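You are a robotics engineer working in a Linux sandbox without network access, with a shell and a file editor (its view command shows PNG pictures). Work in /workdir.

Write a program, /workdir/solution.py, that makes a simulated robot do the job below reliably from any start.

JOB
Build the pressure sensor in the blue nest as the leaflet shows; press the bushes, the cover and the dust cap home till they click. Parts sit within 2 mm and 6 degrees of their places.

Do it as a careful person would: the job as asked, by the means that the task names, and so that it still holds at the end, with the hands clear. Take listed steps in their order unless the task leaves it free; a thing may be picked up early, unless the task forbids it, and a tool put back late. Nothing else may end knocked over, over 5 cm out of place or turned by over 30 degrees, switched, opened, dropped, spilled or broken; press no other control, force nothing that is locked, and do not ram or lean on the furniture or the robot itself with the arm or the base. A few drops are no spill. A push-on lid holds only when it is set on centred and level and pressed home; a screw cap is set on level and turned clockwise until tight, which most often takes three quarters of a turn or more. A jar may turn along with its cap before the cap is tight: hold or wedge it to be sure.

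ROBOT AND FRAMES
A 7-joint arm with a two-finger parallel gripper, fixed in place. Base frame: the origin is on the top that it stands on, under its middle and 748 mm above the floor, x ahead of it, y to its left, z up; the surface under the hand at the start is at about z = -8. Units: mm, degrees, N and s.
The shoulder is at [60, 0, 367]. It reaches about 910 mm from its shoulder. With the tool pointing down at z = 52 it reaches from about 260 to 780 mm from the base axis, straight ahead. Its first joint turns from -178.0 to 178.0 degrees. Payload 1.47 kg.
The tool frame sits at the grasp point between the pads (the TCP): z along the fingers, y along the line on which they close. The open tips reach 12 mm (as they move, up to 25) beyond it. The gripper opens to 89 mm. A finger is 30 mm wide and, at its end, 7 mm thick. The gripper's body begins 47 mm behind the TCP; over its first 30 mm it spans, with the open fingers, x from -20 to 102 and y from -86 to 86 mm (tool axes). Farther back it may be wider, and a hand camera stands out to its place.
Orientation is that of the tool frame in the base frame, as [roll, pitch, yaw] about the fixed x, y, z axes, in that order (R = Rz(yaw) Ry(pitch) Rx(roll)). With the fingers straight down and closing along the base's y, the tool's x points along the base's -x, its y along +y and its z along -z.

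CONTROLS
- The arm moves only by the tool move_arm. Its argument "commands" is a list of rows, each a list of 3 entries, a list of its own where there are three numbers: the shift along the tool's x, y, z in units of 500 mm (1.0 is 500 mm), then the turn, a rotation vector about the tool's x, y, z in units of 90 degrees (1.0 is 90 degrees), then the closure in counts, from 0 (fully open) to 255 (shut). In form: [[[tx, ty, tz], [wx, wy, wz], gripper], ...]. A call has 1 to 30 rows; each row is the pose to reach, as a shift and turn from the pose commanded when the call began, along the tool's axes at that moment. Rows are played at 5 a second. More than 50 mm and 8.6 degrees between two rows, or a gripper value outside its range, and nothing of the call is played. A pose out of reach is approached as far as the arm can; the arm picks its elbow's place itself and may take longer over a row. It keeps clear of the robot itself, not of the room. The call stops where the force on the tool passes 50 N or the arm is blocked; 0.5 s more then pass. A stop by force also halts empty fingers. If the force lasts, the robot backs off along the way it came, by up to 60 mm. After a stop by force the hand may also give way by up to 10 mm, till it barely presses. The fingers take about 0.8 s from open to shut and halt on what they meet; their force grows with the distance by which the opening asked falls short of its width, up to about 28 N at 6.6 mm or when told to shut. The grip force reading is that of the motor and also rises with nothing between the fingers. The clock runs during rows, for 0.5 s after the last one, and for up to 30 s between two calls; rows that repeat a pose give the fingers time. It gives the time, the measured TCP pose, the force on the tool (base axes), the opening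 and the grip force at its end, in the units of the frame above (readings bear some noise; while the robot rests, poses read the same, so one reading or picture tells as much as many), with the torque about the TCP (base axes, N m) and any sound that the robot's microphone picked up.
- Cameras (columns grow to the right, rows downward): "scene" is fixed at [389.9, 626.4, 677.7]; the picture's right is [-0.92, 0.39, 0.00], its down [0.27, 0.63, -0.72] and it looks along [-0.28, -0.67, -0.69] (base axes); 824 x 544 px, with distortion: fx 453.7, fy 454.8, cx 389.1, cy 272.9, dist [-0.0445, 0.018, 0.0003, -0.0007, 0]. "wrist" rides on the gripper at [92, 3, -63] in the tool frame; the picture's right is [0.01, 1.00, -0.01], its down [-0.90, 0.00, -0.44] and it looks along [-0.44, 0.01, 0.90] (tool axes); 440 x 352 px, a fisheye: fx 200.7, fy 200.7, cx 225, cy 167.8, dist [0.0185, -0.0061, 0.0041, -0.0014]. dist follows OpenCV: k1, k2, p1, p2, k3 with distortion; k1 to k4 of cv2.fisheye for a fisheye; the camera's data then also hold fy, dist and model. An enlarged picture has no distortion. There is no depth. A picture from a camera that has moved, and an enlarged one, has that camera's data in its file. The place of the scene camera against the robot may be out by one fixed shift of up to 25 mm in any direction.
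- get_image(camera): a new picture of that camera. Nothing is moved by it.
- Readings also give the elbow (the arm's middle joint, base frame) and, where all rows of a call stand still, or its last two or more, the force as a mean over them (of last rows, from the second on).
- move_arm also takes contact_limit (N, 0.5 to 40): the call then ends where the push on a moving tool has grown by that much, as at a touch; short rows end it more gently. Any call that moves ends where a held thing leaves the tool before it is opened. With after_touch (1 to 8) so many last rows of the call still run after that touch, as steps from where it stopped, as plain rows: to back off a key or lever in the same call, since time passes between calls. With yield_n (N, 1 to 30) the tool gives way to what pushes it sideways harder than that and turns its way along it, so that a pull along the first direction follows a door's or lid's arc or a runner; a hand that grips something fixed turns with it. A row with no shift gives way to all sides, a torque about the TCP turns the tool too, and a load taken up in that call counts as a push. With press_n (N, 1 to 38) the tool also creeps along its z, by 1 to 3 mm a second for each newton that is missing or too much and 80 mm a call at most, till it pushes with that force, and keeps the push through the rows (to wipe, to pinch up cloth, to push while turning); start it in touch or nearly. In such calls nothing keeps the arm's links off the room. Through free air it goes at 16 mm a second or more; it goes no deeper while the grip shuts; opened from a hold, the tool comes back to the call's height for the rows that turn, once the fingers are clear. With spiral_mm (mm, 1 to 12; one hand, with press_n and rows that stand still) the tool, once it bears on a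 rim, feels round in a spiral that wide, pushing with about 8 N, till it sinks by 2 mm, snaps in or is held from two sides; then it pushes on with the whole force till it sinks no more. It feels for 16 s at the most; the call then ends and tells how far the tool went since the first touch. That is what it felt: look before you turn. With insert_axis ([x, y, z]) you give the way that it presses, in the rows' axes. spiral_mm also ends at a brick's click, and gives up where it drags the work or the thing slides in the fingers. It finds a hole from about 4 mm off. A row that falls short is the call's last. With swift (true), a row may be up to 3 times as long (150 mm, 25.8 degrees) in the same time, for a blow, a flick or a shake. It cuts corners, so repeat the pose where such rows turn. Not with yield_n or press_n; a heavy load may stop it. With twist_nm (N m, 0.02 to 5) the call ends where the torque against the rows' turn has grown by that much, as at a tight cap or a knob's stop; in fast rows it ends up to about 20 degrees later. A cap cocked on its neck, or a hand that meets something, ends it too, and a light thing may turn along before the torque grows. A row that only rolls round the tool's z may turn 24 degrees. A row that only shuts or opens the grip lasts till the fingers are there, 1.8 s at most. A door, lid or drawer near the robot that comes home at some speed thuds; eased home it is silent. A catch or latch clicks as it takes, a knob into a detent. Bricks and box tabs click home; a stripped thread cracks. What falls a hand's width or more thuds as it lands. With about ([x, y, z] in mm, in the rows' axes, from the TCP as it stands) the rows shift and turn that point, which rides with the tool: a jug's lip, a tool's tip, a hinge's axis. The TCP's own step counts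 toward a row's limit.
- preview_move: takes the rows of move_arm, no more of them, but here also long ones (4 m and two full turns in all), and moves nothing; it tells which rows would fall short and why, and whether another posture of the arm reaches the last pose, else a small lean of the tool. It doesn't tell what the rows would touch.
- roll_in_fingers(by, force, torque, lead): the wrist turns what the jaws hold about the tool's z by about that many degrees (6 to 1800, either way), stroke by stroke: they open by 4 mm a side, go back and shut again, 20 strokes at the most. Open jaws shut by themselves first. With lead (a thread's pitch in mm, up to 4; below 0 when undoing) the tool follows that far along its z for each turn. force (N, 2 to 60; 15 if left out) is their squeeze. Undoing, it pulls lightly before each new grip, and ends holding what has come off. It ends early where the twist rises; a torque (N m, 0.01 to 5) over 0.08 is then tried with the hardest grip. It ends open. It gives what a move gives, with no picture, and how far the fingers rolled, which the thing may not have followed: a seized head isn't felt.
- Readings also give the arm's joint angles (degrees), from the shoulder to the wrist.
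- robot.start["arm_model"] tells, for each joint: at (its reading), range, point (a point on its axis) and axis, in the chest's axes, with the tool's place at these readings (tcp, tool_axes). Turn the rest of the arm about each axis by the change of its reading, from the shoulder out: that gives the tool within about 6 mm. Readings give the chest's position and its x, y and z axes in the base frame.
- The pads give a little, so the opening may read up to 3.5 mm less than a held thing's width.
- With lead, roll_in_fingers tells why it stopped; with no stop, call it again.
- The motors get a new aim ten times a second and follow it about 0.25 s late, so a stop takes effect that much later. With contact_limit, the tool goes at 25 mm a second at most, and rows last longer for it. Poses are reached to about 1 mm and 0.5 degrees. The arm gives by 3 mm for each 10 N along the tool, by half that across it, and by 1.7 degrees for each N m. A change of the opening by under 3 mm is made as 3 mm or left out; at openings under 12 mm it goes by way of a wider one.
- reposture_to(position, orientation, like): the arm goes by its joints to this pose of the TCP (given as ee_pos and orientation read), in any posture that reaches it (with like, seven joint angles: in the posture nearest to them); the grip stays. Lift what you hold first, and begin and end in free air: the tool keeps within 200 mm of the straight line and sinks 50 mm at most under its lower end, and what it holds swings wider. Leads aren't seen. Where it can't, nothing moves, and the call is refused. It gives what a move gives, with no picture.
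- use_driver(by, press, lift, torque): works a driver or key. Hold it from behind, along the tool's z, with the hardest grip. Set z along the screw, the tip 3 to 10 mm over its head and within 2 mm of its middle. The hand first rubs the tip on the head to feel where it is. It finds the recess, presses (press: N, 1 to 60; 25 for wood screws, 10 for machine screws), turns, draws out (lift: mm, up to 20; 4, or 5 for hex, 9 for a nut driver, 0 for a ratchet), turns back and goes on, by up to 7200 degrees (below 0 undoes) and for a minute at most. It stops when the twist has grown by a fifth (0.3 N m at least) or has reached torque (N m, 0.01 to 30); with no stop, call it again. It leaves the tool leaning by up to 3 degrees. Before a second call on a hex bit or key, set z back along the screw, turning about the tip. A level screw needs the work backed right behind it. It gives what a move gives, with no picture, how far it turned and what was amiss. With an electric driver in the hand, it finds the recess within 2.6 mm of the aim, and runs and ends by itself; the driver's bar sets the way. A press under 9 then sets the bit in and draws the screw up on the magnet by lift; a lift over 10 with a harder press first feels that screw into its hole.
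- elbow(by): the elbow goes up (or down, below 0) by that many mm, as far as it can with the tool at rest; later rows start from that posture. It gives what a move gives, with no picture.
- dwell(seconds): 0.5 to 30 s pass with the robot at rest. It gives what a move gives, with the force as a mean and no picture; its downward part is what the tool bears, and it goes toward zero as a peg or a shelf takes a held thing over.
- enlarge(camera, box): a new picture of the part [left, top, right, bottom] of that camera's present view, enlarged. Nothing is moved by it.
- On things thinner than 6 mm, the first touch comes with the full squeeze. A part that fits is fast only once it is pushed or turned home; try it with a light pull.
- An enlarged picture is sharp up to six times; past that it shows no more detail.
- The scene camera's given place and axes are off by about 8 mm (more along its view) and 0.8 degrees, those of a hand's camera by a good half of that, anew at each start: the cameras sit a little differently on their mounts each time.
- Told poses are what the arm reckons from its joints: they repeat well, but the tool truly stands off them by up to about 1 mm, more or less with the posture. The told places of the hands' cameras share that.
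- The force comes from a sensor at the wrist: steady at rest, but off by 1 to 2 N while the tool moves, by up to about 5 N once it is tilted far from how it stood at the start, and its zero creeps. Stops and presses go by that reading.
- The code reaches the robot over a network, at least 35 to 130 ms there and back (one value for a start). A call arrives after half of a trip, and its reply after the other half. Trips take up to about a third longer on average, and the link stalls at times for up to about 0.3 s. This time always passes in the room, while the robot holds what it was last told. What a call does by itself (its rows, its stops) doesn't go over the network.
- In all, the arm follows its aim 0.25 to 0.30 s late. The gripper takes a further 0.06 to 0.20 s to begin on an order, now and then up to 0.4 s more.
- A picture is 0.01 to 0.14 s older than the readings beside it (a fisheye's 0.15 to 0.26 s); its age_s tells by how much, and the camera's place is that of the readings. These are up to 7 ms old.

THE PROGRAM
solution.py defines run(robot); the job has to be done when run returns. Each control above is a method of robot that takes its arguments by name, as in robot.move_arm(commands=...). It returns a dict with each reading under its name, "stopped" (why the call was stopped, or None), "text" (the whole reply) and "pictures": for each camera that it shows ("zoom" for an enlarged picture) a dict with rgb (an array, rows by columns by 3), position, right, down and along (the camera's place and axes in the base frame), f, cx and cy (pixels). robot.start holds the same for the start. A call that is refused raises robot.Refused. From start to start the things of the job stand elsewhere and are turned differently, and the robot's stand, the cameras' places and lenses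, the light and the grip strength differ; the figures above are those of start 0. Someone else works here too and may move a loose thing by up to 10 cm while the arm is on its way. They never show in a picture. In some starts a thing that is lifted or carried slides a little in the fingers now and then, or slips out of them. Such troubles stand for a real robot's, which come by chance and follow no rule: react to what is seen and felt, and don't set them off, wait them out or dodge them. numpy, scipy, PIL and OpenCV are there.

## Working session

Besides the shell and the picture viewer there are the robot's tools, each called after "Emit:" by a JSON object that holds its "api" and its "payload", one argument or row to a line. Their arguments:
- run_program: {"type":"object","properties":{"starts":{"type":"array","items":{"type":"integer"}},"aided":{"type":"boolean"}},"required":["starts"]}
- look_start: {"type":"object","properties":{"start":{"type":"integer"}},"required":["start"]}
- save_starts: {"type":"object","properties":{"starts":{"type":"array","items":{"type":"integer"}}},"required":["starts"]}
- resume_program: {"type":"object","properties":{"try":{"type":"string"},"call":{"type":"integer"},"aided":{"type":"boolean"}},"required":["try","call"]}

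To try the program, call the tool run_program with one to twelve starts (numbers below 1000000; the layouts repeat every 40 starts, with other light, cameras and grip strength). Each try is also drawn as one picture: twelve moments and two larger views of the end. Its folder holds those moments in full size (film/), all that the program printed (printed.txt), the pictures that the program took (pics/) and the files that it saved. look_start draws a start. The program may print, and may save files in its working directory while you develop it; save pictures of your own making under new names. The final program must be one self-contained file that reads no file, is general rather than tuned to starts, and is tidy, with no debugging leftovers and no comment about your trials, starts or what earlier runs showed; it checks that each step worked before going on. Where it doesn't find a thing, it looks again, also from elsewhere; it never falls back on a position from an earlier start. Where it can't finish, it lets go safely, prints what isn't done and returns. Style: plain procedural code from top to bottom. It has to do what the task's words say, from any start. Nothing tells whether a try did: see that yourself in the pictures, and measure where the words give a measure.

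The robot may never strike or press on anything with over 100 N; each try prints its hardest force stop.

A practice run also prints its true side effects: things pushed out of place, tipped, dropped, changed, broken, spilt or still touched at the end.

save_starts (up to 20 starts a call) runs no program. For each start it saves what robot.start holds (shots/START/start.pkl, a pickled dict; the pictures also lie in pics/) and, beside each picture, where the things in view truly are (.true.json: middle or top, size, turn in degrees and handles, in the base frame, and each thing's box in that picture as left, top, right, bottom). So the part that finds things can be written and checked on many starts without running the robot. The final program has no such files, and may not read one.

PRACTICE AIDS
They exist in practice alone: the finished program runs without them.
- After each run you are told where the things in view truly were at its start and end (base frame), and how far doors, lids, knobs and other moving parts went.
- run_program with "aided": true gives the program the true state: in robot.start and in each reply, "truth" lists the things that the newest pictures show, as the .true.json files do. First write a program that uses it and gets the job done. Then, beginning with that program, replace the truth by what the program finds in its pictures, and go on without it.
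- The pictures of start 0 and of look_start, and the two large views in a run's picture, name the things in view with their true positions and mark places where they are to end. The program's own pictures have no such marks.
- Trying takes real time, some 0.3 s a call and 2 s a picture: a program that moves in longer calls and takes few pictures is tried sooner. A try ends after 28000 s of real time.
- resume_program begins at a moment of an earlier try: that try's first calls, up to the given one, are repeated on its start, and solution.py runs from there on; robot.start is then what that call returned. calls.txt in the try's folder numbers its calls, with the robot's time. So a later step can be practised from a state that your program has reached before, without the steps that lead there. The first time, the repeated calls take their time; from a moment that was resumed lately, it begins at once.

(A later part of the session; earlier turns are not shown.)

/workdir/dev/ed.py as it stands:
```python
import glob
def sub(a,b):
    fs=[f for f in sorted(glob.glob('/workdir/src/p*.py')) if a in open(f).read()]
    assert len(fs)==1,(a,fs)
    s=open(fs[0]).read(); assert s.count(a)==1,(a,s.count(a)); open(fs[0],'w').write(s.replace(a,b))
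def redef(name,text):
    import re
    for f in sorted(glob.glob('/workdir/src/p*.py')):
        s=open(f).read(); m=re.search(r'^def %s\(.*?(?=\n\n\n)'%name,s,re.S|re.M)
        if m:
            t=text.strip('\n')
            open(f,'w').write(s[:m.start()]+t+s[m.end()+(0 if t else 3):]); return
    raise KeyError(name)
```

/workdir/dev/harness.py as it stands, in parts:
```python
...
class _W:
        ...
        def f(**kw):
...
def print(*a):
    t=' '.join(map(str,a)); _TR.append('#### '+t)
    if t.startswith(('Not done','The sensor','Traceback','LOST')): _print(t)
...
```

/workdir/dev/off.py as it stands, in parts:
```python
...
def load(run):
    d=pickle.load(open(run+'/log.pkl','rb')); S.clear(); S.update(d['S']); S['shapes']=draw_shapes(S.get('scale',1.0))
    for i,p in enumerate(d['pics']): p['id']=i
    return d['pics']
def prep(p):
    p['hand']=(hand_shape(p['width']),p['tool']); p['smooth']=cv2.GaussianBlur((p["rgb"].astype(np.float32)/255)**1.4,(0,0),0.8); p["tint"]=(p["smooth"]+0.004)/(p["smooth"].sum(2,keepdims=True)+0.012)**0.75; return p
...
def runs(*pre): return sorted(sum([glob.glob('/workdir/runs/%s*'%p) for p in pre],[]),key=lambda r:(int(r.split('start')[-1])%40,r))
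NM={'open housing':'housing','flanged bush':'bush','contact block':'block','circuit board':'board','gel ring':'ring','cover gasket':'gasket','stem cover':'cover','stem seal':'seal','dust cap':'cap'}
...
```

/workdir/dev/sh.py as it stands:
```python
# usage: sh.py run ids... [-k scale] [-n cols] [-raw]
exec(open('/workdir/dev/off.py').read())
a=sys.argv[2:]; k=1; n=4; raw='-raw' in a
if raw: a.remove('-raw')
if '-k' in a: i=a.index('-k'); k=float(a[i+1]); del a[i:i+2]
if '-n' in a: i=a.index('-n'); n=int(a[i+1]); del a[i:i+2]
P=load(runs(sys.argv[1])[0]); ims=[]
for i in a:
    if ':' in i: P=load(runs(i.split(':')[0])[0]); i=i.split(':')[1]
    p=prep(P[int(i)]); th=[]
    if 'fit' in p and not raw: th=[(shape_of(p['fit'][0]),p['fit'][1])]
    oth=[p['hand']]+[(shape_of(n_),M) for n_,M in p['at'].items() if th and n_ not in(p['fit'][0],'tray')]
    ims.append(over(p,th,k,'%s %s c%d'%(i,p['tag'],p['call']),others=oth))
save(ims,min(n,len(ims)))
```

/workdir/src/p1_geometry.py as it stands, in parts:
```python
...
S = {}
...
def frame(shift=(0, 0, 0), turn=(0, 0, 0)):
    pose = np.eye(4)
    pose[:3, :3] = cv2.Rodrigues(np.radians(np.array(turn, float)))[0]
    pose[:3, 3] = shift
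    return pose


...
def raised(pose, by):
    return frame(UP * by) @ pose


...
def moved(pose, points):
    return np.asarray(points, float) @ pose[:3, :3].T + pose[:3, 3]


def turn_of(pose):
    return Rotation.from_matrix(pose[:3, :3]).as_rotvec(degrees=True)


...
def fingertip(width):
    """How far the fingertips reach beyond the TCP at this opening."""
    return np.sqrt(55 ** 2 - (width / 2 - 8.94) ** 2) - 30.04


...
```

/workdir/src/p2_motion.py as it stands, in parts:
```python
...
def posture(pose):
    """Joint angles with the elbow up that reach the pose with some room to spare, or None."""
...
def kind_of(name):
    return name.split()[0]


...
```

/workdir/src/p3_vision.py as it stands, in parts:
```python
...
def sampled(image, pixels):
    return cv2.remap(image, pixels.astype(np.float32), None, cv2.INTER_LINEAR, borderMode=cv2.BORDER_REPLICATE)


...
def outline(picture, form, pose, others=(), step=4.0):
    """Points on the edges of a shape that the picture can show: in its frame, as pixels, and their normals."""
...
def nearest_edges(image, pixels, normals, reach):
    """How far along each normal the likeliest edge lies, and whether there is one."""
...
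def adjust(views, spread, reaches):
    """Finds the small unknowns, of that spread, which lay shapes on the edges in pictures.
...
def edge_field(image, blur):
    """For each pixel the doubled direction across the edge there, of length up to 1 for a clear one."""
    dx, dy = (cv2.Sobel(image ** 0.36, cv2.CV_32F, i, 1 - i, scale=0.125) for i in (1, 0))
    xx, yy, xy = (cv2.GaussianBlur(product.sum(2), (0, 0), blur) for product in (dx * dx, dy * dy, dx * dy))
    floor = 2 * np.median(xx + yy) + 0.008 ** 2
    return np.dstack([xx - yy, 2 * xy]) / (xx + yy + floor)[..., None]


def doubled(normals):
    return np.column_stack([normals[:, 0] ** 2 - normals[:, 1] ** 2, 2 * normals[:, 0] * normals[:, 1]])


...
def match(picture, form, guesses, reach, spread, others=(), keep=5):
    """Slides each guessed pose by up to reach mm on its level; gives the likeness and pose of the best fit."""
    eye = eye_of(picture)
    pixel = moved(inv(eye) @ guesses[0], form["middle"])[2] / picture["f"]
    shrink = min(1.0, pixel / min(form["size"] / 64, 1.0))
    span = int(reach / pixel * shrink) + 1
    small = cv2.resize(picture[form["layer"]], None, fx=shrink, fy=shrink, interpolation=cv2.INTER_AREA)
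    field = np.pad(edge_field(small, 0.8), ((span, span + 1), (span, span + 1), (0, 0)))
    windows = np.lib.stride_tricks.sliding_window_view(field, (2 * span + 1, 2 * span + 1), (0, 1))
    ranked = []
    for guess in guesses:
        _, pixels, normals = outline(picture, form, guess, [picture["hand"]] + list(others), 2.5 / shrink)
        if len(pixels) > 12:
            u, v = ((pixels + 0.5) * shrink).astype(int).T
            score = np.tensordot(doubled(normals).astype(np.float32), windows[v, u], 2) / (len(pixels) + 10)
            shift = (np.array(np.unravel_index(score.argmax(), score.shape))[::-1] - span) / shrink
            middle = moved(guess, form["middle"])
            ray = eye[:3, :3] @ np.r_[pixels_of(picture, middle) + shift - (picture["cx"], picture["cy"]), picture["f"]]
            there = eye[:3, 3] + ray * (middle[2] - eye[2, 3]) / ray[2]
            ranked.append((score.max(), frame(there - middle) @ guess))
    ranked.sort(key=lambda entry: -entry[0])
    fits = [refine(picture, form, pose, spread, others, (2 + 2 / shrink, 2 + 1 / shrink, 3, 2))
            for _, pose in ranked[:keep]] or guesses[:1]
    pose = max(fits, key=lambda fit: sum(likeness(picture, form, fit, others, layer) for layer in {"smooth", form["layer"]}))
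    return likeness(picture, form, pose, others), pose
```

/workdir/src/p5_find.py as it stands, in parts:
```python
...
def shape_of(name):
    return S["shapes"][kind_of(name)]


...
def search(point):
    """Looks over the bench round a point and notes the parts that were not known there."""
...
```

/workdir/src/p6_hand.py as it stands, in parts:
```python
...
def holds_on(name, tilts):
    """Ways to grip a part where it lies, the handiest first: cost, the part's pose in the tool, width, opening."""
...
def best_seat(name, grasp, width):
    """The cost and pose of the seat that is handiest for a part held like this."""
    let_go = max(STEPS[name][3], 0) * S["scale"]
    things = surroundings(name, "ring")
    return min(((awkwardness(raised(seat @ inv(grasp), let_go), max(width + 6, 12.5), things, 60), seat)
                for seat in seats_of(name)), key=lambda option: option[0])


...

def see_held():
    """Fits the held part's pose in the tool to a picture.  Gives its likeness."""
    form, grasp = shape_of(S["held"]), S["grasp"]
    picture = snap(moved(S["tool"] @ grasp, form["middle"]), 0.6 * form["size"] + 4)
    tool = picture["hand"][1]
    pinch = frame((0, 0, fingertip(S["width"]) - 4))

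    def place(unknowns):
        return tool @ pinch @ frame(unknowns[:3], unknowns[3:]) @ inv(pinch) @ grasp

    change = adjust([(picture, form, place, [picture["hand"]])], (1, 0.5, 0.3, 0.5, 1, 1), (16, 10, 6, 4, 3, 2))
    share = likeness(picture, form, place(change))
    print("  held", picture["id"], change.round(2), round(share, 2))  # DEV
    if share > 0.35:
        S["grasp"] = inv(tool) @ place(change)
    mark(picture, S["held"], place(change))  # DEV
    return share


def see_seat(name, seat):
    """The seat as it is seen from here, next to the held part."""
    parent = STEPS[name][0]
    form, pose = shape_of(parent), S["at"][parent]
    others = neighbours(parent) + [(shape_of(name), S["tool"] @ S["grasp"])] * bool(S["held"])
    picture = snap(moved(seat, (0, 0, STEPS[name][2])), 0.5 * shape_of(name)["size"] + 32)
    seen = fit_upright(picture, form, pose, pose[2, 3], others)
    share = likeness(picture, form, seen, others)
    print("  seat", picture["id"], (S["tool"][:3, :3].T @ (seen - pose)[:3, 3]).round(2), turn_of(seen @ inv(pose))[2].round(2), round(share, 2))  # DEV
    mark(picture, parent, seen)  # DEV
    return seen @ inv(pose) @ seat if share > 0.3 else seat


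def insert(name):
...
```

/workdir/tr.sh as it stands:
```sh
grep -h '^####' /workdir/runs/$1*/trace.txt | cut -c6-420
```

View /workdir/view/leaf.png

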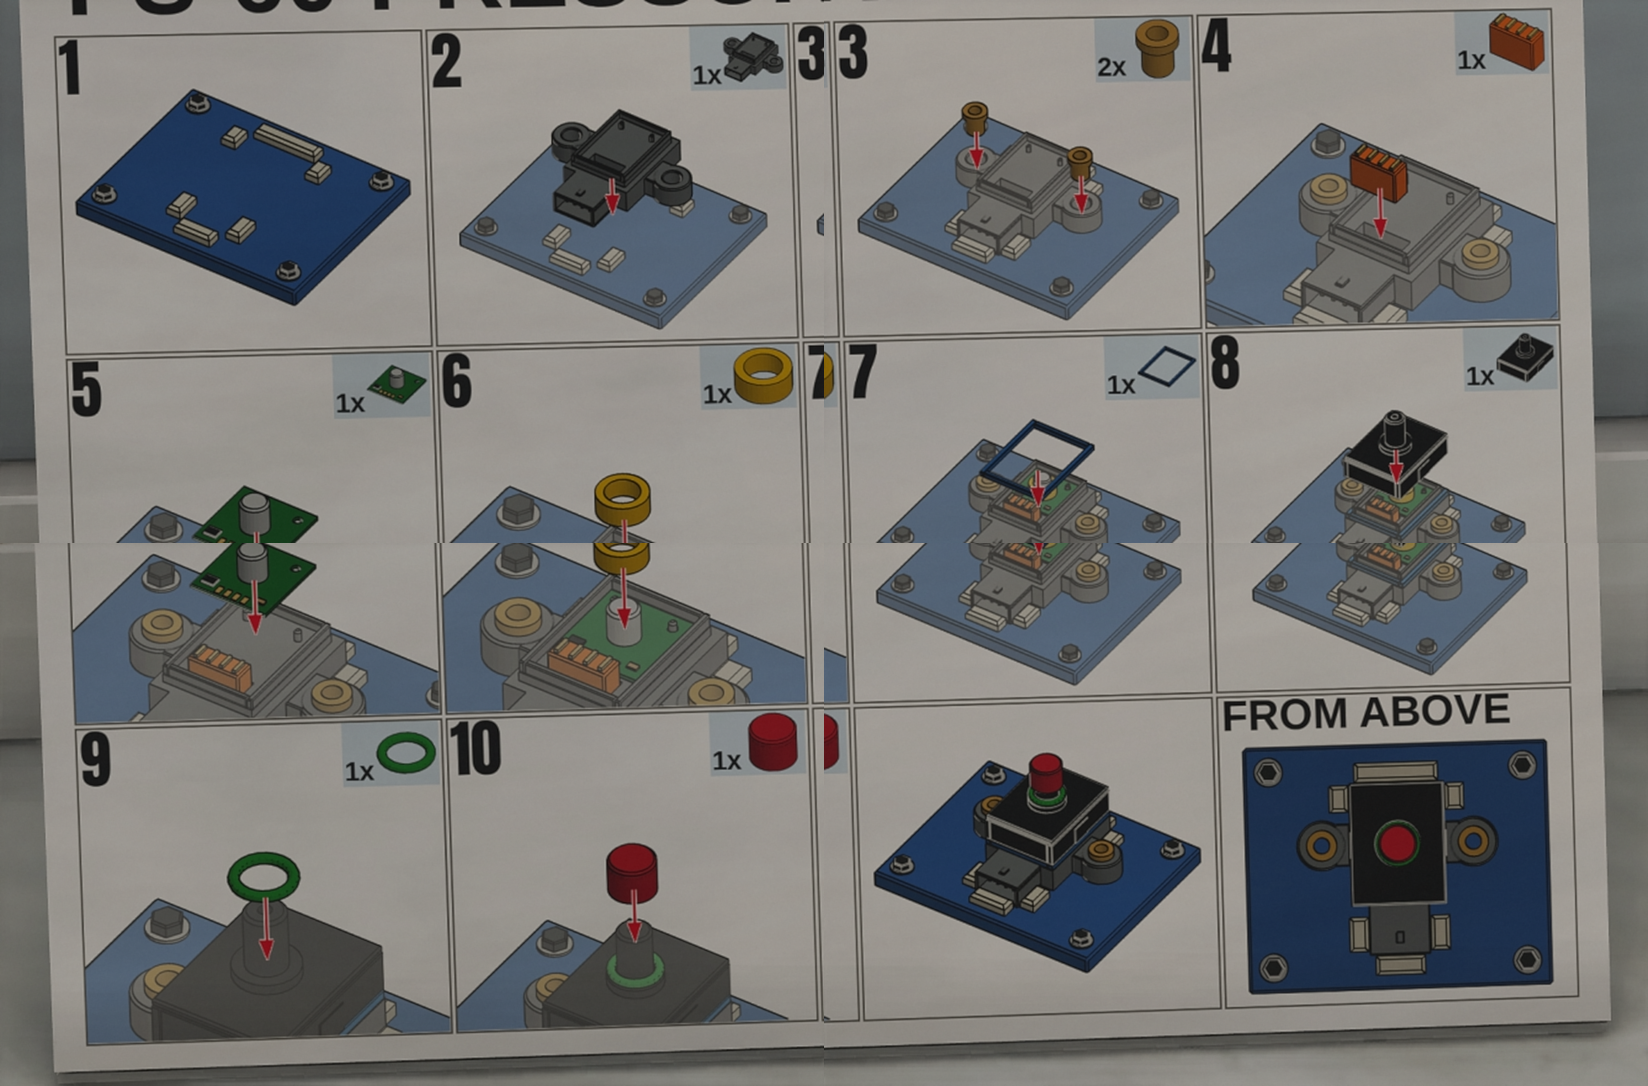

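```bash
cd /workdir && sh tr.sh 028_start83 | sed -n '/STEP cover/,$p' | cut -c1-150; echo; sh tr.sh 028_start84 | sed -n '/STEP gasket/,$p'| cut -c1-150; echo; sh tr.sh 028_start85 | sed -n '/STEP cover/,$p'| cut -c1-150 | head -20; grep -h 'held' runs/028*/trace.txt | awk '{print}' | python3 -c "
import sys,re
for l in sys.stdin:
    m=re.search(r'held (\d+) \[(.*)\] ([\d.]+)',l)
    if m:
        v=[float(x) for x in m.group(2).split()]
        if max(map(abs,v[:5]))>1.5 or float(m.group(3))<0.6: print(l.strip())
"
```

```text
== STEP cover call 308
  see [82] 0.72 lean 0.0 err [-0.3 -1.   0.6] tilt 0
cover misfit [167.  -34.1  84.4] t 379.4
  see [83] 0.85 lean 0.0 err [ 0.3 -0.6  0.8] tilt 0
  at grip [0.1, 0.0, 0.2] 0.14
  grip 15.9 15.1 [-0.2 -0.  -0.1]
  held 84 [-0.12  0.57 -0.22  0.19  0.1  -0.05] 0.72
  see [85] 0.81 lean 0.0 err [ 0.5 -0.1  0.8] tilt 0
cover misfit [195.9 -33.9  32.6] t 410.5
  see [86] 0.79 lean 0.0 err [ 0.6 -0.2  0.7] tilt 0
  at grip [0.1, 0.2, 0.1] 0.31
  grip 15.9 15.1 [-0.1  0.1 -0.2]
  held 87 [-0.05  0.6   0.2   0.05  0.26  0.03] 0.61
  held 88 [ 1.19  0.54 -0.02  0.78  2.67 -0.1 ] 0.37
  seat 89 [-0.03  0.27 -0.01] -0.03 0.64
  down (0, 0) [ 0.47  0.39 -9.  ] [0.1 0.2 0. ] [0.8, 0.4, 1.1]
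  spiral [-0.67  1.02 -7.83] [0.5 0.7 0.9] [2.6, -2.1, 6.8] None ipper_force: 27.9|joint angles: [41.5, 14.8, 1.2, 146.7, -1.9, 20.9, 0.9]|elbow: [152
  held 90 [ 0.46 -0.04 -0.27  0.19  1.92 -0.11] 0.39
  seat 91 [-0.28  0.91  0.37] 0.33 0.5
  down (0, 0) [-0.81  0.01 -8.67] [0.3 0.9 0.1] [1.8, 0.6, 0.6]
  spiral [ 1.64  1.83 -8.35] [1.6 0.2 0. ] [0.2, -0.2, 5.2] None  15.1|gripper_force: 27.9|joint angles: [39.2, 16.0, 3.0, 144.0, -1.1, 24.8, -1.5]|el
  held 92 [ 0.13 -0.17 -0.21  0.49  1.61  0.02] 0.31
  seat 93 [-0.3   1.06  0.11] 1.14 0.51
  down (0.8, 0) [ 0.58  2.   -8.37] [1.7 0.1 1.2] [-0.4, -0.1, 1.3]
  spiral [ 0.69  2.35 -7.77] [1.7 0.2 1.1] [-0.5, 0.1, 5.7] None 15.1|gripper_force: 27.5|joint angles: [38.3, 16.0, 3.7, 144.1, -1.6, 24.6, -1.0]|elb
  held 94 [ 0.69 -0.15  0.23  0.28 -1.8   0.75] 0.34
  seat 95 [-0.76  0.71  0.37] 0.66 0.51
  down (-0.8, 0) [ 0.95  1.93 -8.29] [1.7 0.5 2.1] [1.7, 2.5, 0.0]
  spiral [ 2.08  0.71 -7.61] [1.5 0.  5. ] [1.2, -3.0, 8.3] None gripper_force: 28.2|joint angles: [38.8, 16.0, 3.6, 144.1, -2.0, 24.8, 4.0]|elbow: [1
  held 96 [ 0.29  0.1  -0.09 -0.77  1.46 -3.32] 0.39
  seat 97 [-0.67 -0.37 -0.07] -0.2 0.57
  down (0, 0.8) [ 1.29  0.56 -7.51] [1.2 0.4 4. ] [2.6, -1.0, 1.3]
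  spiral [ 1.15  0.92 -7.09] [2.8 0.  4.7] [-0.1, -1.6, 6.2] None ripper_force: 28.1|joint angles: [36.2, 16.6, 5.4, 142.9, 1.7, 26.7, 4.0]|elbow: [16
  held 98 [ 1.    0.1  -0.31 -0.18  3.77 -2.95] 0.36
  seat 99 [0.54 0.34 0.28] 0.26 0.42
  down (0, -0.8) [ 1.55  2.28 -9.04] [3.  0.7 3. ] [2.3, -0.7, -0.4]
  spiral [-1.38  3.41 -7.18] [ 3.4 -0.3  6.6] [3.9, 0.0, 4.8] None  16.0|gripper_force: 27.9|joint angles: [35.6, 18.3, 5.4, 139.5, 2.5, 32.4, 7.2]|el
  held 100 [ 0.71  0.92 -0.04 -1.01  2.39 -5.22] 0.23
  seat 101 [-0.89  0.61 -0.21] -0.75 0.52
  down (1.6, 0) [-2.2   3.07 -7.31] [ 3.8 -0.2  6.2] [1.5, 1.5, 0.6]
  spiral [-1.75  1.52 -6.5 ] [ 3.3 -0.5  9.4] [3.6, -2.8, 6.5] None ripper_force: 27.8|joint angles: [35.8, 18.3, 5.4, 139.5, 2.7, 32.4, 11.0]|elbow: 
  held 102 [ 0.75  0.09 -0.22 -0.7   3.6  -1.95] 0.21
  seat 103 [-0.27 -0.65 -0.3 ] -0.89 0.39
  down (-1.6, 0) [-0.08  2.25 -6.93] [ 3.5 -0.2  9.6] [1.4, -0.1, 1.2]
   ! 395 [334.5, 252.6, 85.8] stopped in row 3: it sank and bears again, or is held from two sides; the commanded pose is now the measured one None
  spiral [-1.06  3.1  -6.54] [3.3 0.6 9.6] [1.0, 0.6, 0.4] stopped in row 3: it sank and bears again, or is held from two sides; the commanded pose is
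Not done: the cover could not be fitted, nor what follows it.

== STEP gasket call 242
  see [69] 0.98 lean 0.0 err [ 0.2 -0.8 -0.3] tilt 0
gasket misfit [398.8 -13.3   7.6] t 314.4
  see [70] 0.98 lean 0.0 err [-0.3 -0.7 -0.4] tilt 0
  at grip [0.2, 0.3, 1.6] 0.74
  grip 3.7 3.5 [ 0.3  0.1 -0.2]
  held 71 [-0.19 -0.25  0.05  0.05 -0.05  0.48] 0.96
  held 72 [ 0.05 -0.04  0.02  0.    0.02  0.03] 0.96
  seat 73 [-1.13 -0.04  0.14] 0.24 0.68
  down (0, 0) [  0.34  -0.24 -10.15] [-0.1  0.2  0.2] [0.0, -0.4, 0.0]
  see [74] 0.78 lean 7.5 err [ -2.5  -8.1 -12.6] tilt 1
gasket misfit [ 8.6 -4.6  8.8] t 345.4
Not done: the gasket could not be fitted, nor what follows it.

== STEP cover call 316
  see [84] 0.82 lean 0.0 err [-0.6 -1.   0.2] tilt 0
cover misfit [264.9 -31.4   2.8] t 397.4
  see [85] 0.82 lean 0.0 err [-0.5 -0.9  0.1] tilt 0
cover misfit [264.9 -31.5   2.8] t 401.2
  see [86] 0.81 lean 0.0 err [-0.5 -0.9  0.1] tilt 0
cover misfit [264.9 -31.5   2.8] t 403.6
  see [87] 0.81 lean 0.0 err [-0.5 -0.9  0.1] tilt 0
cover misfit [264.9 -31.5   2.8] t 406.0
  see [88] 0.8 lean 0.0 err [-0.5 -0.9  0.1] tilt 0
cover misfit [264.9 -31.5   2.8] t 408.4
  see [89] 0.81 lean 0.0 err [-0.5 -0.9  0.1] tilt 0
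cover misfit [264.9 -31.5   2.8] t 410.8
  see [90] 0.83 lean 0.0 err [-0.5 -0.9  0.1] tilt 0
cover misfit [264.9 -31.5   2.8] t 413.2
  see [91] 0.8 lean 0.0 err [-0.5 -0.9  0.1] tilt 0
cover misfit [264.9 -31.5   2.8] t 415.6
  see [92] 0.82 lean 0.0 err [-0.5 -0.9  0.1] tilt 0
cover misfit [264.9 -31.5   2.8] t 418.1
  see [93] 0.79 lean 0.0 err [-0.5 -0.9  0.1] tilt 0
####   held 44 [-1.04  0.3  -0.05 -1.28 -2.76 -0.18] 0.14
####   held 45 [ 0.57 -0.63  0.35  0.04  1.78  0.04] 0.13
####   held 88 [ 1.19  0.54 -0.02  0.78  2.67 -0.1 ] 0.37
####   held 90 [ 0.46 -0.04 -0.27  0.19  1.92 -0.11] 0.39
####   held 92 [ 0.13 -0.17 -0.21  0.49  1.61  0.02] 0.31
####   held 94 [ 0.69 -0.15  0.23  0.28 -1.8   0.75] 0.34
####   held 96 [ 0.29  0.1  -0.09 -0.77  1.46 -3.32] 0.39
####   held 98 [ 1.    0.1  -0.31 -0.18  3.77 -2.95] 0.36
####   held 100 [ 0.71  0.92 -0.04 -1.01  2.39 -5.22] 0.23
####   held 102 [ 0.75  0.09 -0.22 -0.7   3.6  -1.95] 0.21
```

```bash
cd /workdir && grep -l 'held 44 \[-1.04' runs/028*/trace.txt; grep -h -B8 -A22 'held 44 \[-1.04' runs/028*/trace.txt | cut -c1-200; python3 dev/sh.py 028_start83 87 88 90 -k 1.2 -n 3
```

```text
runs/028_start83/trace.txt
149 177.4 mov [604.2, 118.5, 34.5] [-179.9, 0.3, 15.5] F[0.1, 0.5, 0.3] w28.1 g0.0 j[12, 45, 1, 105, -1, 30, -3] {'contact_limit': 4}  
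150 179.1 mov [604.4, 118.7, 29.5] [-179.9, 0.3, 15.5] F[0.3, 0.4, 0.0] w28.1 g0.1 j[12, 45, 1, 105, -1, 30, -3] {'contact_limit': 3}  
####   at grip [0.3, 0.4, 0.0] -0.18
151 180.9 mov [604.3, 118.8, 29.5] [179.7, 0.0, 15.5] F[0.0, 0.2, -0.1] w15.6 g27.9 j[12, 45, 0, 105, -1, 30, -2]   
####   grip 17.0 15.6 [0.1 0.2 0.2]
152 182.3 mov [604.2, 118.8, 41.9] [179.7, 0.0, 15.5] F[0.0, 0.4, -0.1] w15.6 g28.0 j[12, 43, 0, 106, -1, 31, -2]   
153 183.5 mov [604.2, 118.9, 64.5] [-179.9, 0.0, 15.4] F[-0.1, 0.1, -0.2] w15.6 g28.1 j[12, 40, 1, 107, -1, 33, -3]   
154 185.6 rep [291.9, 254.2, 85.2] [179.7, 0.0, -0.3] F[0.4, 0.5, 0.2] w15.6 g27.3 j[47, 11, 1, 154, -1, 15, 49]   
####   held 44 [-1.04  0.3  -0.05 -1.28 -2.76 -0.18] 0.14
156 186.7 mov [292.3, 254.6, 85.4] [179.7, -0.1, -0.3] F[0.3, 0.6, 0.0] w15.6 g28.2 j[47, 11, 1, 154, -2, 15, 49]   
157 188.5 mov [292.5, 254.7, 61.0] [179.7, -0.1, -0.3] F[0.0, 0.2, 0.0] w15.6 g27.8 j[47, 17, 0, 153, -2, 10, 50] {'contact_limit': 4}  
####   held 45 [ 0.57 -0.63  0.35  0.04  1.78  0.04] 0.13
####   seat 46 [-0.51  0.32 -0.12] 0.42 0.79
160 189.8 mov [291.7, 254.0, 58.9] [179.7, -0.1, 0.2] F[-0.1, 0.0, 0.0] w15.6 g28.1 j[47, 17, 0, 154, -2, 10, 49]   
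161 192.4 mov [291.9, 254.2, 49.2] [179.7, -0.1, 0.2] F[0.2, 0.5, 0.1] w15.6 g28.0 j[47, 20, 0, 153, -2, 8, 49] {'contact_limit': 3}  
####   down (0, 0) [-0.01 -0.39 -6.05] [-0.   0.1 -0. ] [0.2, 0.5, 0.1]
162 193.6 mov [291.8, 254.2, 49.2] [179.7, -0.1, 0.2] F[0.1, 0.4, 0.2] w22.8 g0.0 j[47, 20, 0, 153, -2, 8, 49]   
163 195.0 mov [291.9, 254.0, 58.9] [179.7, -0.1, 0.2] F[-0.1, 0.4, 0.1] w22.8 g0.1 j[47, 17, 0, 154, -2, 10, 49]   
164 196.2 mov [291.4, 253.7, 84.3] [179.7, -0.1, 0.2] F[0.3, 0.5, 0.0] w22.8 g0.0 j[47, 11, 1, 154, -2, 14, 49]   
165 197.9 rep [290.5, 243.4, 126.4] [179.8, 14.9, 47.6] F[0.3, 0.2, -0.1] w22.8 g0.0 j[44, 8, 3, 143, -1, 43, 0]   
166 198.7 mov [290.5, 243.3, 126.1] [179.8, 14.9, 47.4] F[0.3, 0.2, -0.1] w22.8 g0.0 j[44, 8, 3, 143, -1, 43, 0]   
####   see [47] 0.94 lean 0.2 err [-0.2 -0.3  0.7] tilt 0
####   seat 48 [-0.35 -0.21  0.19] 0.41 0.72
#### bush 2 misfit [0.2 1.6 0.4] t 198.7
169 200.8 mov [290.5, 243.3, 126.1] [179.8, 14.9, 47.4] F[0.3, 0.2, -0.1] w0.0 g22.5 j[44, 8, 3, 143, -1, 43, 0]   
170 202.2 rep [292.2, 254.2, 71.3] [179.9, 0.2, 44.9] F[-0.1, 0.0, 0.4] w0.0 g22.5 j[45, 14, 2, 154, -3, 12, 5]   
171 204.0 mov [292.1, 254.6, 54.4] [179.9, 0.1, 44.9] F[0.1, 0.3, 0.4] w0.0 g22.6 j[45, 18, 2, 153, -4, 9, 6] {'contact_limit': 4}  
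172 205.7 mov [292.1, 254.5, 50.6] [179.9, 0.2, 44.9] F[0.0, 0.3, 0.4] w0.0 g21.9 j[45, 19, 1, 153, -4, 8, 6] {'contact_limit': 3} stopped in row 6: the force on the tool changed by as much as was ask
173 207.9 mov [292.7, 254.8, 49.3] [179.9, 0.1, 44.9] F[-1.5, -1.6, 11.7] w0.0 g22.1 j[46, 20, 1, 153, -4, 8, 6] {'press_n': 12}  snap
####    ! 173 [292.7, 254.8, 49.3] None snap
####   press 12 -0.09 [-1.5, -1.6, 11.7] True 0.0
```

View /workdir/view/s.png

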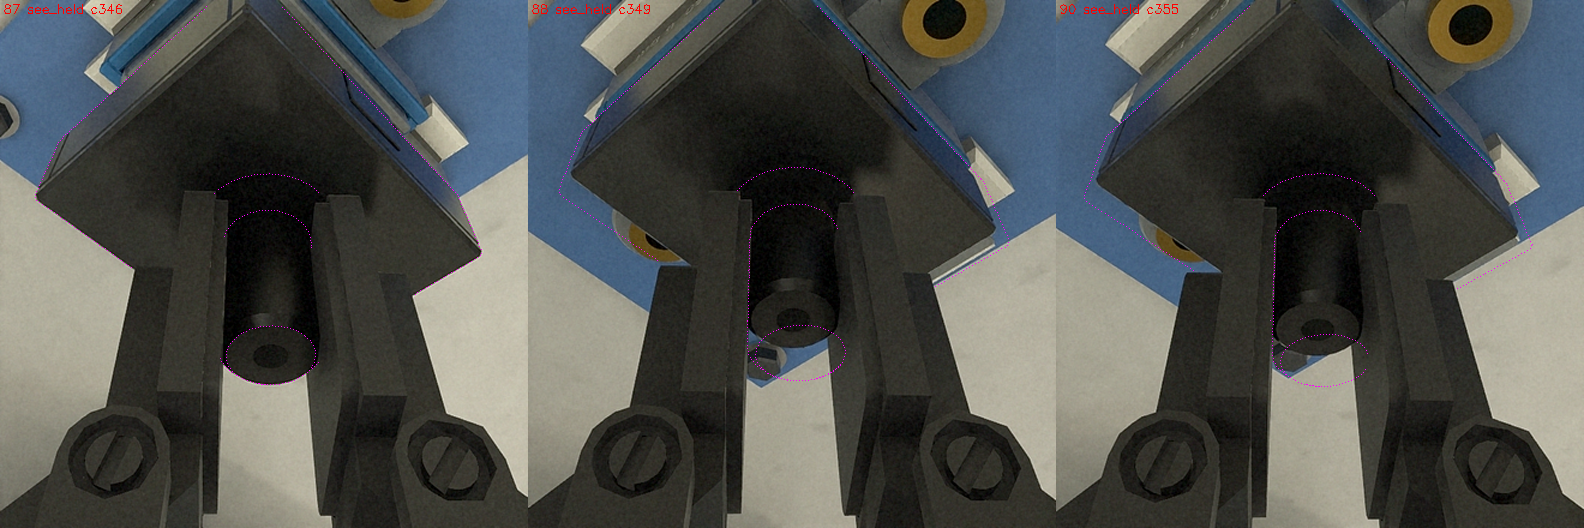

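```bash
cd /workdir && python3 dev/sh.py 028_start83 35 36 44 45 -k 1.0 -n 4; grep -A12 'held 87' runs/028_start83/trace.txt | cut -c1-200; python3 - <<'E'
exec(open('/workdir/dev/off.py').read())
P=load('/workdir/runs/028_start83')
for i in (35,36,44,45,84,87,88,90):
    p=P[i]; 
    ts=[t for t in p['truth'] if NM.get(t['name'])==kind_of(p['held'] or 'x')]
    m=moved(p['tool']@p['grasp'],shape_of(p['held'])['middle']) if p['held'] else None
    print(i,p['tag'],p['held'],m,[(t['centre'],t.get('tilt'),t.get('yaw')) for t in ts])
E
```

```text
####   held 87 [-0.05  0.6   0.2   0.05  0.26  0.03] 0.61
347 428.8 mov [334.7, 254.4, 112.7] [179.9, 0.1, 44.6] F[-0.2, 0.4, -0.5] w15.1 g28.1 j[42, 9, 1, 149, -1, 22, -1]   
348 430.5 mov [334.5, 253.9, 88.1] [179.9, 0.1, 44.6] F[0.4, 0.4, -0.2] w15.1 g27.8 j[42, 14, 1, 149, -1, 18, -1] {'contact_limit': 4}  
####   held 88 [ 1.19  0.54 -0.02  0.78  2.67 -0.1 ] 0.37
####   seat 89 [-0.03  0.27 -0.01] -0.03 0.64
351 431.8 mov [334.9, 255.4, 88.3] [179.3, 2.8, 44.5] F[1.7, 1.0, 2.7] w15.1 g27.9 j[43, 15, 0, 146, -2, 22, 0]   
352 432.9 mov [334.7, 255.2, 88.2] [179.3, 2.8, 44.5] F[0.8, 0.4, 1.1] w15.1 g27.6 j[43, 15, 0, 146, -2, 22, 0] {'contact_limit': 3} stopped in row 2: the force on the tool changed by as much as was a
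####   down (0, 0) [ 0.47  0.39 -9.  ] [0.1 0.2 0. ] [0.8, 0.4, 1.1]
353 450.1 mov [334.3, 253.9, 87.1] [179.6, 2.3, 43.6] F[2.6, -2.1, 6.8] w15.1 g27.9 j[42, 15, 1, 147, -2, 21, 1] {'press_n': 6, 'spiral_mm': 2.5}  
####   spiral [-0.67  1.02 -7.83] [0.5 0.7 0.9] [2.6, -2.1, 6.8] None ipper_force: 27.9|joint angles: [41.5, 14.8, 1.2, 146.7, -1.9, 20.9, 0.9]|elbow: [152.9, 84.1, 636.9]|joints allow a turn about th
354 451.3 mov [333.4, 253.8, 87.9] [179.6, 2.0, 44.3] F[4.7, -0.5, 0.0] w15.1 g28.0 j[42, 14, 1, 147, -2, 20, 0]   
####   held 90 [ 0.46 -0.04 -0.27  0.19  1.92 -0.11] 0.39
####   seat 91 [-0.28  0.91  0.37] 0.33 0.5
35 close_up None None []
36 see_seat None None []
44 see_held bush 2 [291.77 254.01  58.3 ] [([377.0, 253.0, 16.0], 0, -79.0), ([292.0, 254.0, 60.0], 1, -68.0)]
45 see_held bush 2 [292.42 254.51  34.1 ] [([377.0, 253.0, 16.0], 0, -79.0), ([292.0, 255.0, 36.0], 1, -68.0)]
84 see_held cover [155.44 332.37  53.32] [([155.0, 332.0, 53.0], 0, -148.0)]
87 see_held cover [335.56 253.9   84.81] [([335.0, 254.0, 78.0], 0, 179.0)]
88 see_held cover [335.   253.5   60.62] [([334.0, 254.0, 53.0], 0, 180.0)]
90 see_held cover [334.73 253.37  60.41] [([333.0, 253.0, 53.0], 1, 179.0)]
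```

View /workdir/view/s.png

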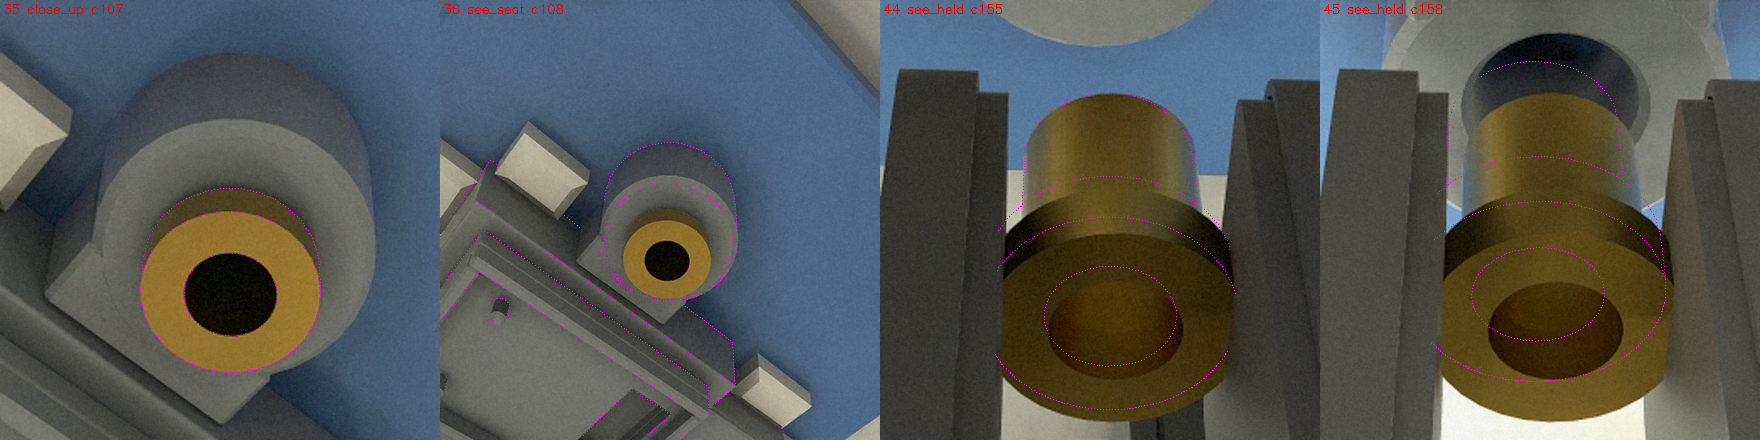

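```bash
cd /workdir && python3 - <<'E'
exec(open('/workdir/dev/off.py').read())
P=load('/workdir/runs/028_start85')
print(S['at']['cover'], S['reply']['joint angles'], S['width'])
hs=holds_on('cover',(0,))
for h in hs[:10]:
    tool=S['at']['cover']@inv(h[1]); print(round(h[0],2),h[2:],posture(tool),posture(raised(tool,35)),posture(raised(tool,65)),best_seat('cover',*h[1:3])[0])
P=load('/workdir/runs/028_start83')
S['at']=P[82]['at']; S['held']=None
print(S['at']['cover'])
hs=holds_on('cover',(0,))
for h in hs[:20]:
    tool=S['at']['cover']@inv(h[1]); print(round(h[0],2),h[2:],posture(tool),best_seat('cover',*h[1:3])[0])
print(S['arm']['range'])
E
python3 dev/sh.py 028_start84 74 -k 1.5
```

```text
[[ -0.6   -0.8   -0.   250.5 ]
 [  0.8   -0.6   -0.    86.1 ]
 [  0.    -0.     1.    -5.57]
 [  0.     0.     0.     1.  ]] [22.4, -16.9, 1.1, 173.4, 0.1, 38.2, -0.9] 60.8
1.91 (np.float64(49.38410526620237), np.float64(60.38410526620237)) [ 24.31  21.61  -0.   175.02  -0.   -16.62 -12.34] [ 24.32   6.28  -0.   178.49   0.01  -4.77 -12.34] None 2.145070048849848
[[  0.1   -0.99  -0.   172.46]
 [  0.99   0.1   -0.   223.12]
 [  0.    -0.     1.    -6.55]
 [  0.     0.     0.     1.  ]]
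[[-175.0, 175.0], [-116.0, 118.0], [-175.0, 175.0], [-3.0, 181.0], [-175.0, 175.0], [-95.0, 178.0], [-175.0, 175.0]]
```

View /workdir/view/s.png

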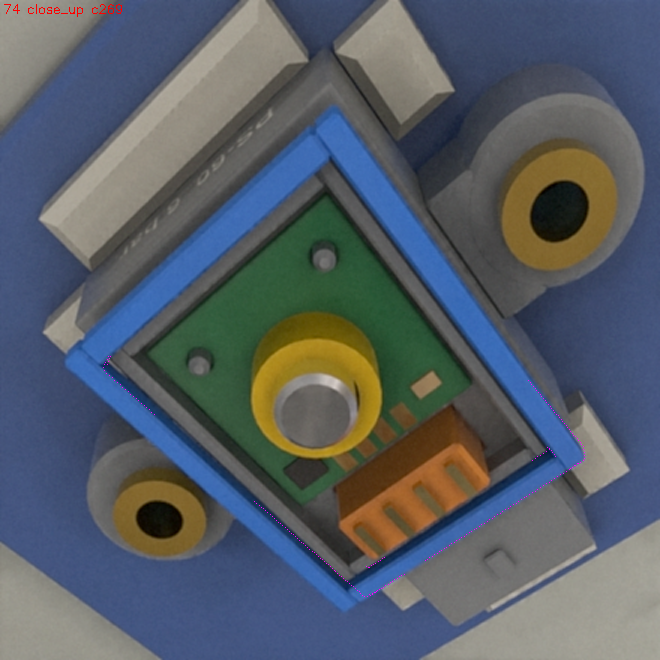

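```bash
cd /workdir && cp -r src /tmp/src_028 && python3 - <<'E'
exec(open('/workdir/dev/ed.py').read())
redef('likeness','''
def borne_out(picture, form, pose, others, layer):
    """For each point on the edges of a shape, whether the picture has such an edge there."""
    _, pixels, normals = outline(picture, form, pose, [picture["hand"]] + list(others))
    if len(pixels) < 12:
        return np.zeros(1000, bool)
    if layer + " field" not in picture:
        picture[layer + " field"] = edge_field(picture[layer], 0.8)
    miss, found = nearest_edges(picture[layer], pixels, normals, 3)
    aligned = (sampled(picture[layer + " field"], pixels[None])[0] * doubled(normals)).sum(1) > 0.5
    return found & aligned & (abs(miss) < 1.5)


def likeness(picture, form, pose, others=()):
    """The share of a shape's edges that the picture bears out."""
    return float(borne_out(picture, form, pose, others, "smooth").mean())


def evidence(picture, form, pose, others=()):
    """How much speaks for a pose: the edges borne out, less a part of all that should show."""
    return sum((borne_out(picture, form, pose, others, layer) - 0.3).sum() for layer in {"smooth", form["layer"]})
''')
sub('windows[v, u], 2) / (len(pixels) + 10)','windows[v, u], 2) / len(pixels) ** 0.5')
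sub('''pose = max(fits, key=lambda fit: sum(likeness(picture, form, fit, others, layer) for layer in {"smooth", form["layer"]}))''','''pose = max(fits, key=lambda fit: evidence(picture, form, fit, others))''')
redef('see_held','''
def see_held():
    """Fits the held part's pose in the tool to a picture, also where it has slid or swung.  True if it fits."""
    form = shape_of(S["held"])
    picture = snap(moved(S["tool"] @ S["grasp"], form["middle"]), 0.6 * form["size"] + 8)
    tool = picture["hand"][1]
    pinch = tool @ frame((0, 0, fingertip(S["width"]) - 4))

    def shifted(pose, by):
        return pinch @ frame(by[:3], by[3:]) @ inv(pinch) @ pose

    def fitted(pose, spread, reaches):
        view = (picture, form, functools.partial(shifted, pose), [picture["hand"]])
        return shifted(pose, adjust([view], spread, reaches))

    before = tool @ S["grasp"]
    pose = fitted(before, (1, 0.5, 0.3, 0.5, 1, 1), (14, 10, 6, 4, 3, 2))
    if likeness(picture, form, pose) < 0.7:
        guesses = [shifted(before, (0, 0, z, 0, turn, 0)) for z in range(-9, 13, 3) for turn in range(-25, 26, 5)]
        slide = inv(pinch) @ match(picture, form, guesses, 12, (2, 2, 2, 2, 2, 2))[1] @ inv(before) @ pinch
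        slid = shifted(before, (slide[0, 3], 0, slide[2, 3], 0, turn_of(slide)[1], 0))
        slid = fitted(slid, (1, 0.5, 1, 0.5, 1.5, 1), (8, 6, 4, 3, 2))
        if likeness(picture, form, slid) > likeness(picture, form, pose) + 0.06:
            pose = slid
    share = likeness(picture, form, pose)
    change = inv(pinch) @ pose @ inv(before) @ pinch  # DEV
    print("  held", picture["id"], np.r_[change[:3, 3], turn_of(change)].round(2), round(share, 2))  # DEV
    mark(picture, S["held"], pose)  # DEV
    if share > 0.45:
        S["grasp"] = inv(tool) @ pose
    return share > 0.45
''')
E
cat > dev/d1.py <<'E'
# see_held with fake slides
exec(open('/workdir/dev/off.py').read())
rng=np.random.default_rng(0)
_p=print
def mark(*a): pass
out=[]
for r in runs(*sys.argv[1:]):
    P=load(r)
    for p in P:
        if p['tag']!='see_held' or p['id']%2: continue
        prep(p); S.update(held=p['held'],tool=p['tool'],width=p['width'],mount=p['mount'])
        p['hand']=(p['hand'][0],frame(p['position']-(S['tool']@S['camera'])[:3,3])@S['tool'])
        snap=lambda *a:p
        print=lambda *a:None
        S['grasp']=p['grasp']; t=time.time(); ok=see_held(); g0=S['grasp']; f=shape_of(p['held'])
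        s0=likeness(p,f,p['hand'][1]@g0); d0=moved(g0,f['middle'])-moved(p['grasp'],f['middle'])
        line=''
        for k in range(2):
            by=rng.uniform(-1,1,3)*((7,8,18) if k else (2,2,4)); pin=frame((0,0,20))
            S['grasp']=pin@frame((by[0],0,by[1]),(0,by[2],0))@inv(pin)@g0; t=time.time()
            ok=see_held(); d=moved(S['grasp'],f['middle'])-moved(g0,f['middle']); a=turn_of(S['grasp']@inv(g0))[1]
            bad=norm(d)>0.8 or abs(a)>2.5 or not ok
            out.append((bad,ok,time.time()-t))
            if bad: line+=' | %s -> %s %.1f %s %.2f'%(by.round(1),d.round(1),a,ok,likeness(p,f,p['hand'][1]@S['grasp']))
        if line or norm(d0)>1.3: _p(r[-2:],p['id'],p['held'],round(s0,2),d0.round(1),line)
_p(np.mean(out,0),len(out))
E
(python3 dev/d1.py 028_start80 028_start81 028_start82 > /tmp/a.txt &  python3 dev/d1.py 028_start83 028_start84 028_start85 > /tmp/b.txt; wait); cat /tmp/a.txt /tmp/b.txt
```

```text
80 82 cover 0.62 [ 1.  -0.3 -0.3]  | [ 5.5 -4.4  4.4] -> [ 4.1 -0.8 -2.9] -0.0 True 0.54
80 90 seal 0.87 [-0.  -0.6 -0. ]  | [-1.7  1.3  2.3] -> [-0.8  0.1  0.7] -0.6 True 0.87
81 36 bush 1 0.81 [ 0.7 -1.1 -0.5] 
81 94 seal 0.88 [-0.7 -1.   0. ]  | [-1.8  0.9  0.9] -> [-0.7  0.   0.6] -0.5 True 0.89
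82 90 cover 0.7 [ 0.1 -0.5  0.3]  | [-0.   1.9  2.2] -> [-0.8 -0.1  0.9] 1.8 True 0.66
[0.07 1.   0.41] 60
83 44 bush 2 0.76 [ 0.7  0.5 -2.9] 
83 74 gasket 0.92 [ 0.4  0.5 -0. ]  | [-0.1  1.6  3.5] -> [-0.3  0.2  0.8] 0.7 True 0.84
83 88 cover 0.7 [0.1 0.2 6.9] 
83 90 cover 0.7 [-0.7 -0.3  6.4] 
83 92 cover 0.68 [-1.3 -0.5  6.6] 
83 94 cover 0.68 [-1.7 -0.6  6.3] 
83 96 cover 0.65 [-0.9 -0.   5.6] 
83 98 cover 0.54 [-0.2  0.6  5. ] 
83 100 cover 0.53 [ 0.1 -0.1  4.5] 
83 102 cover 0.17 [0. 0. 0.]  | [ 1.7  1.9 -3.9] -> [1.3 0.  2.1] -3.9 False 0.21 | [ 5.1  7.7 16.5] -> [6.7 0.  6.2] 16.5 False 0.09
84 72 gasket 0.96 [ 0. -0.  0.]  | [-1.2  5.1  4.6] -> [-2.2 -0.3  4.9] 4.3 True 0.77
85 60 board 0.86 [-0.1  0.9 -0.1]  | [  6.9  -2.9 -11.4] -> [ 6.1  0.  -3.1] -11.4 False 0.11
85 76 gasket 0.81 [-0.   0.8 -0.1]  | [-0.4  1.6  0.5] -> [-0.6  0.2  0.7] -0.2 True 0.77
[0.09 0.95 0.4 ] 64
```

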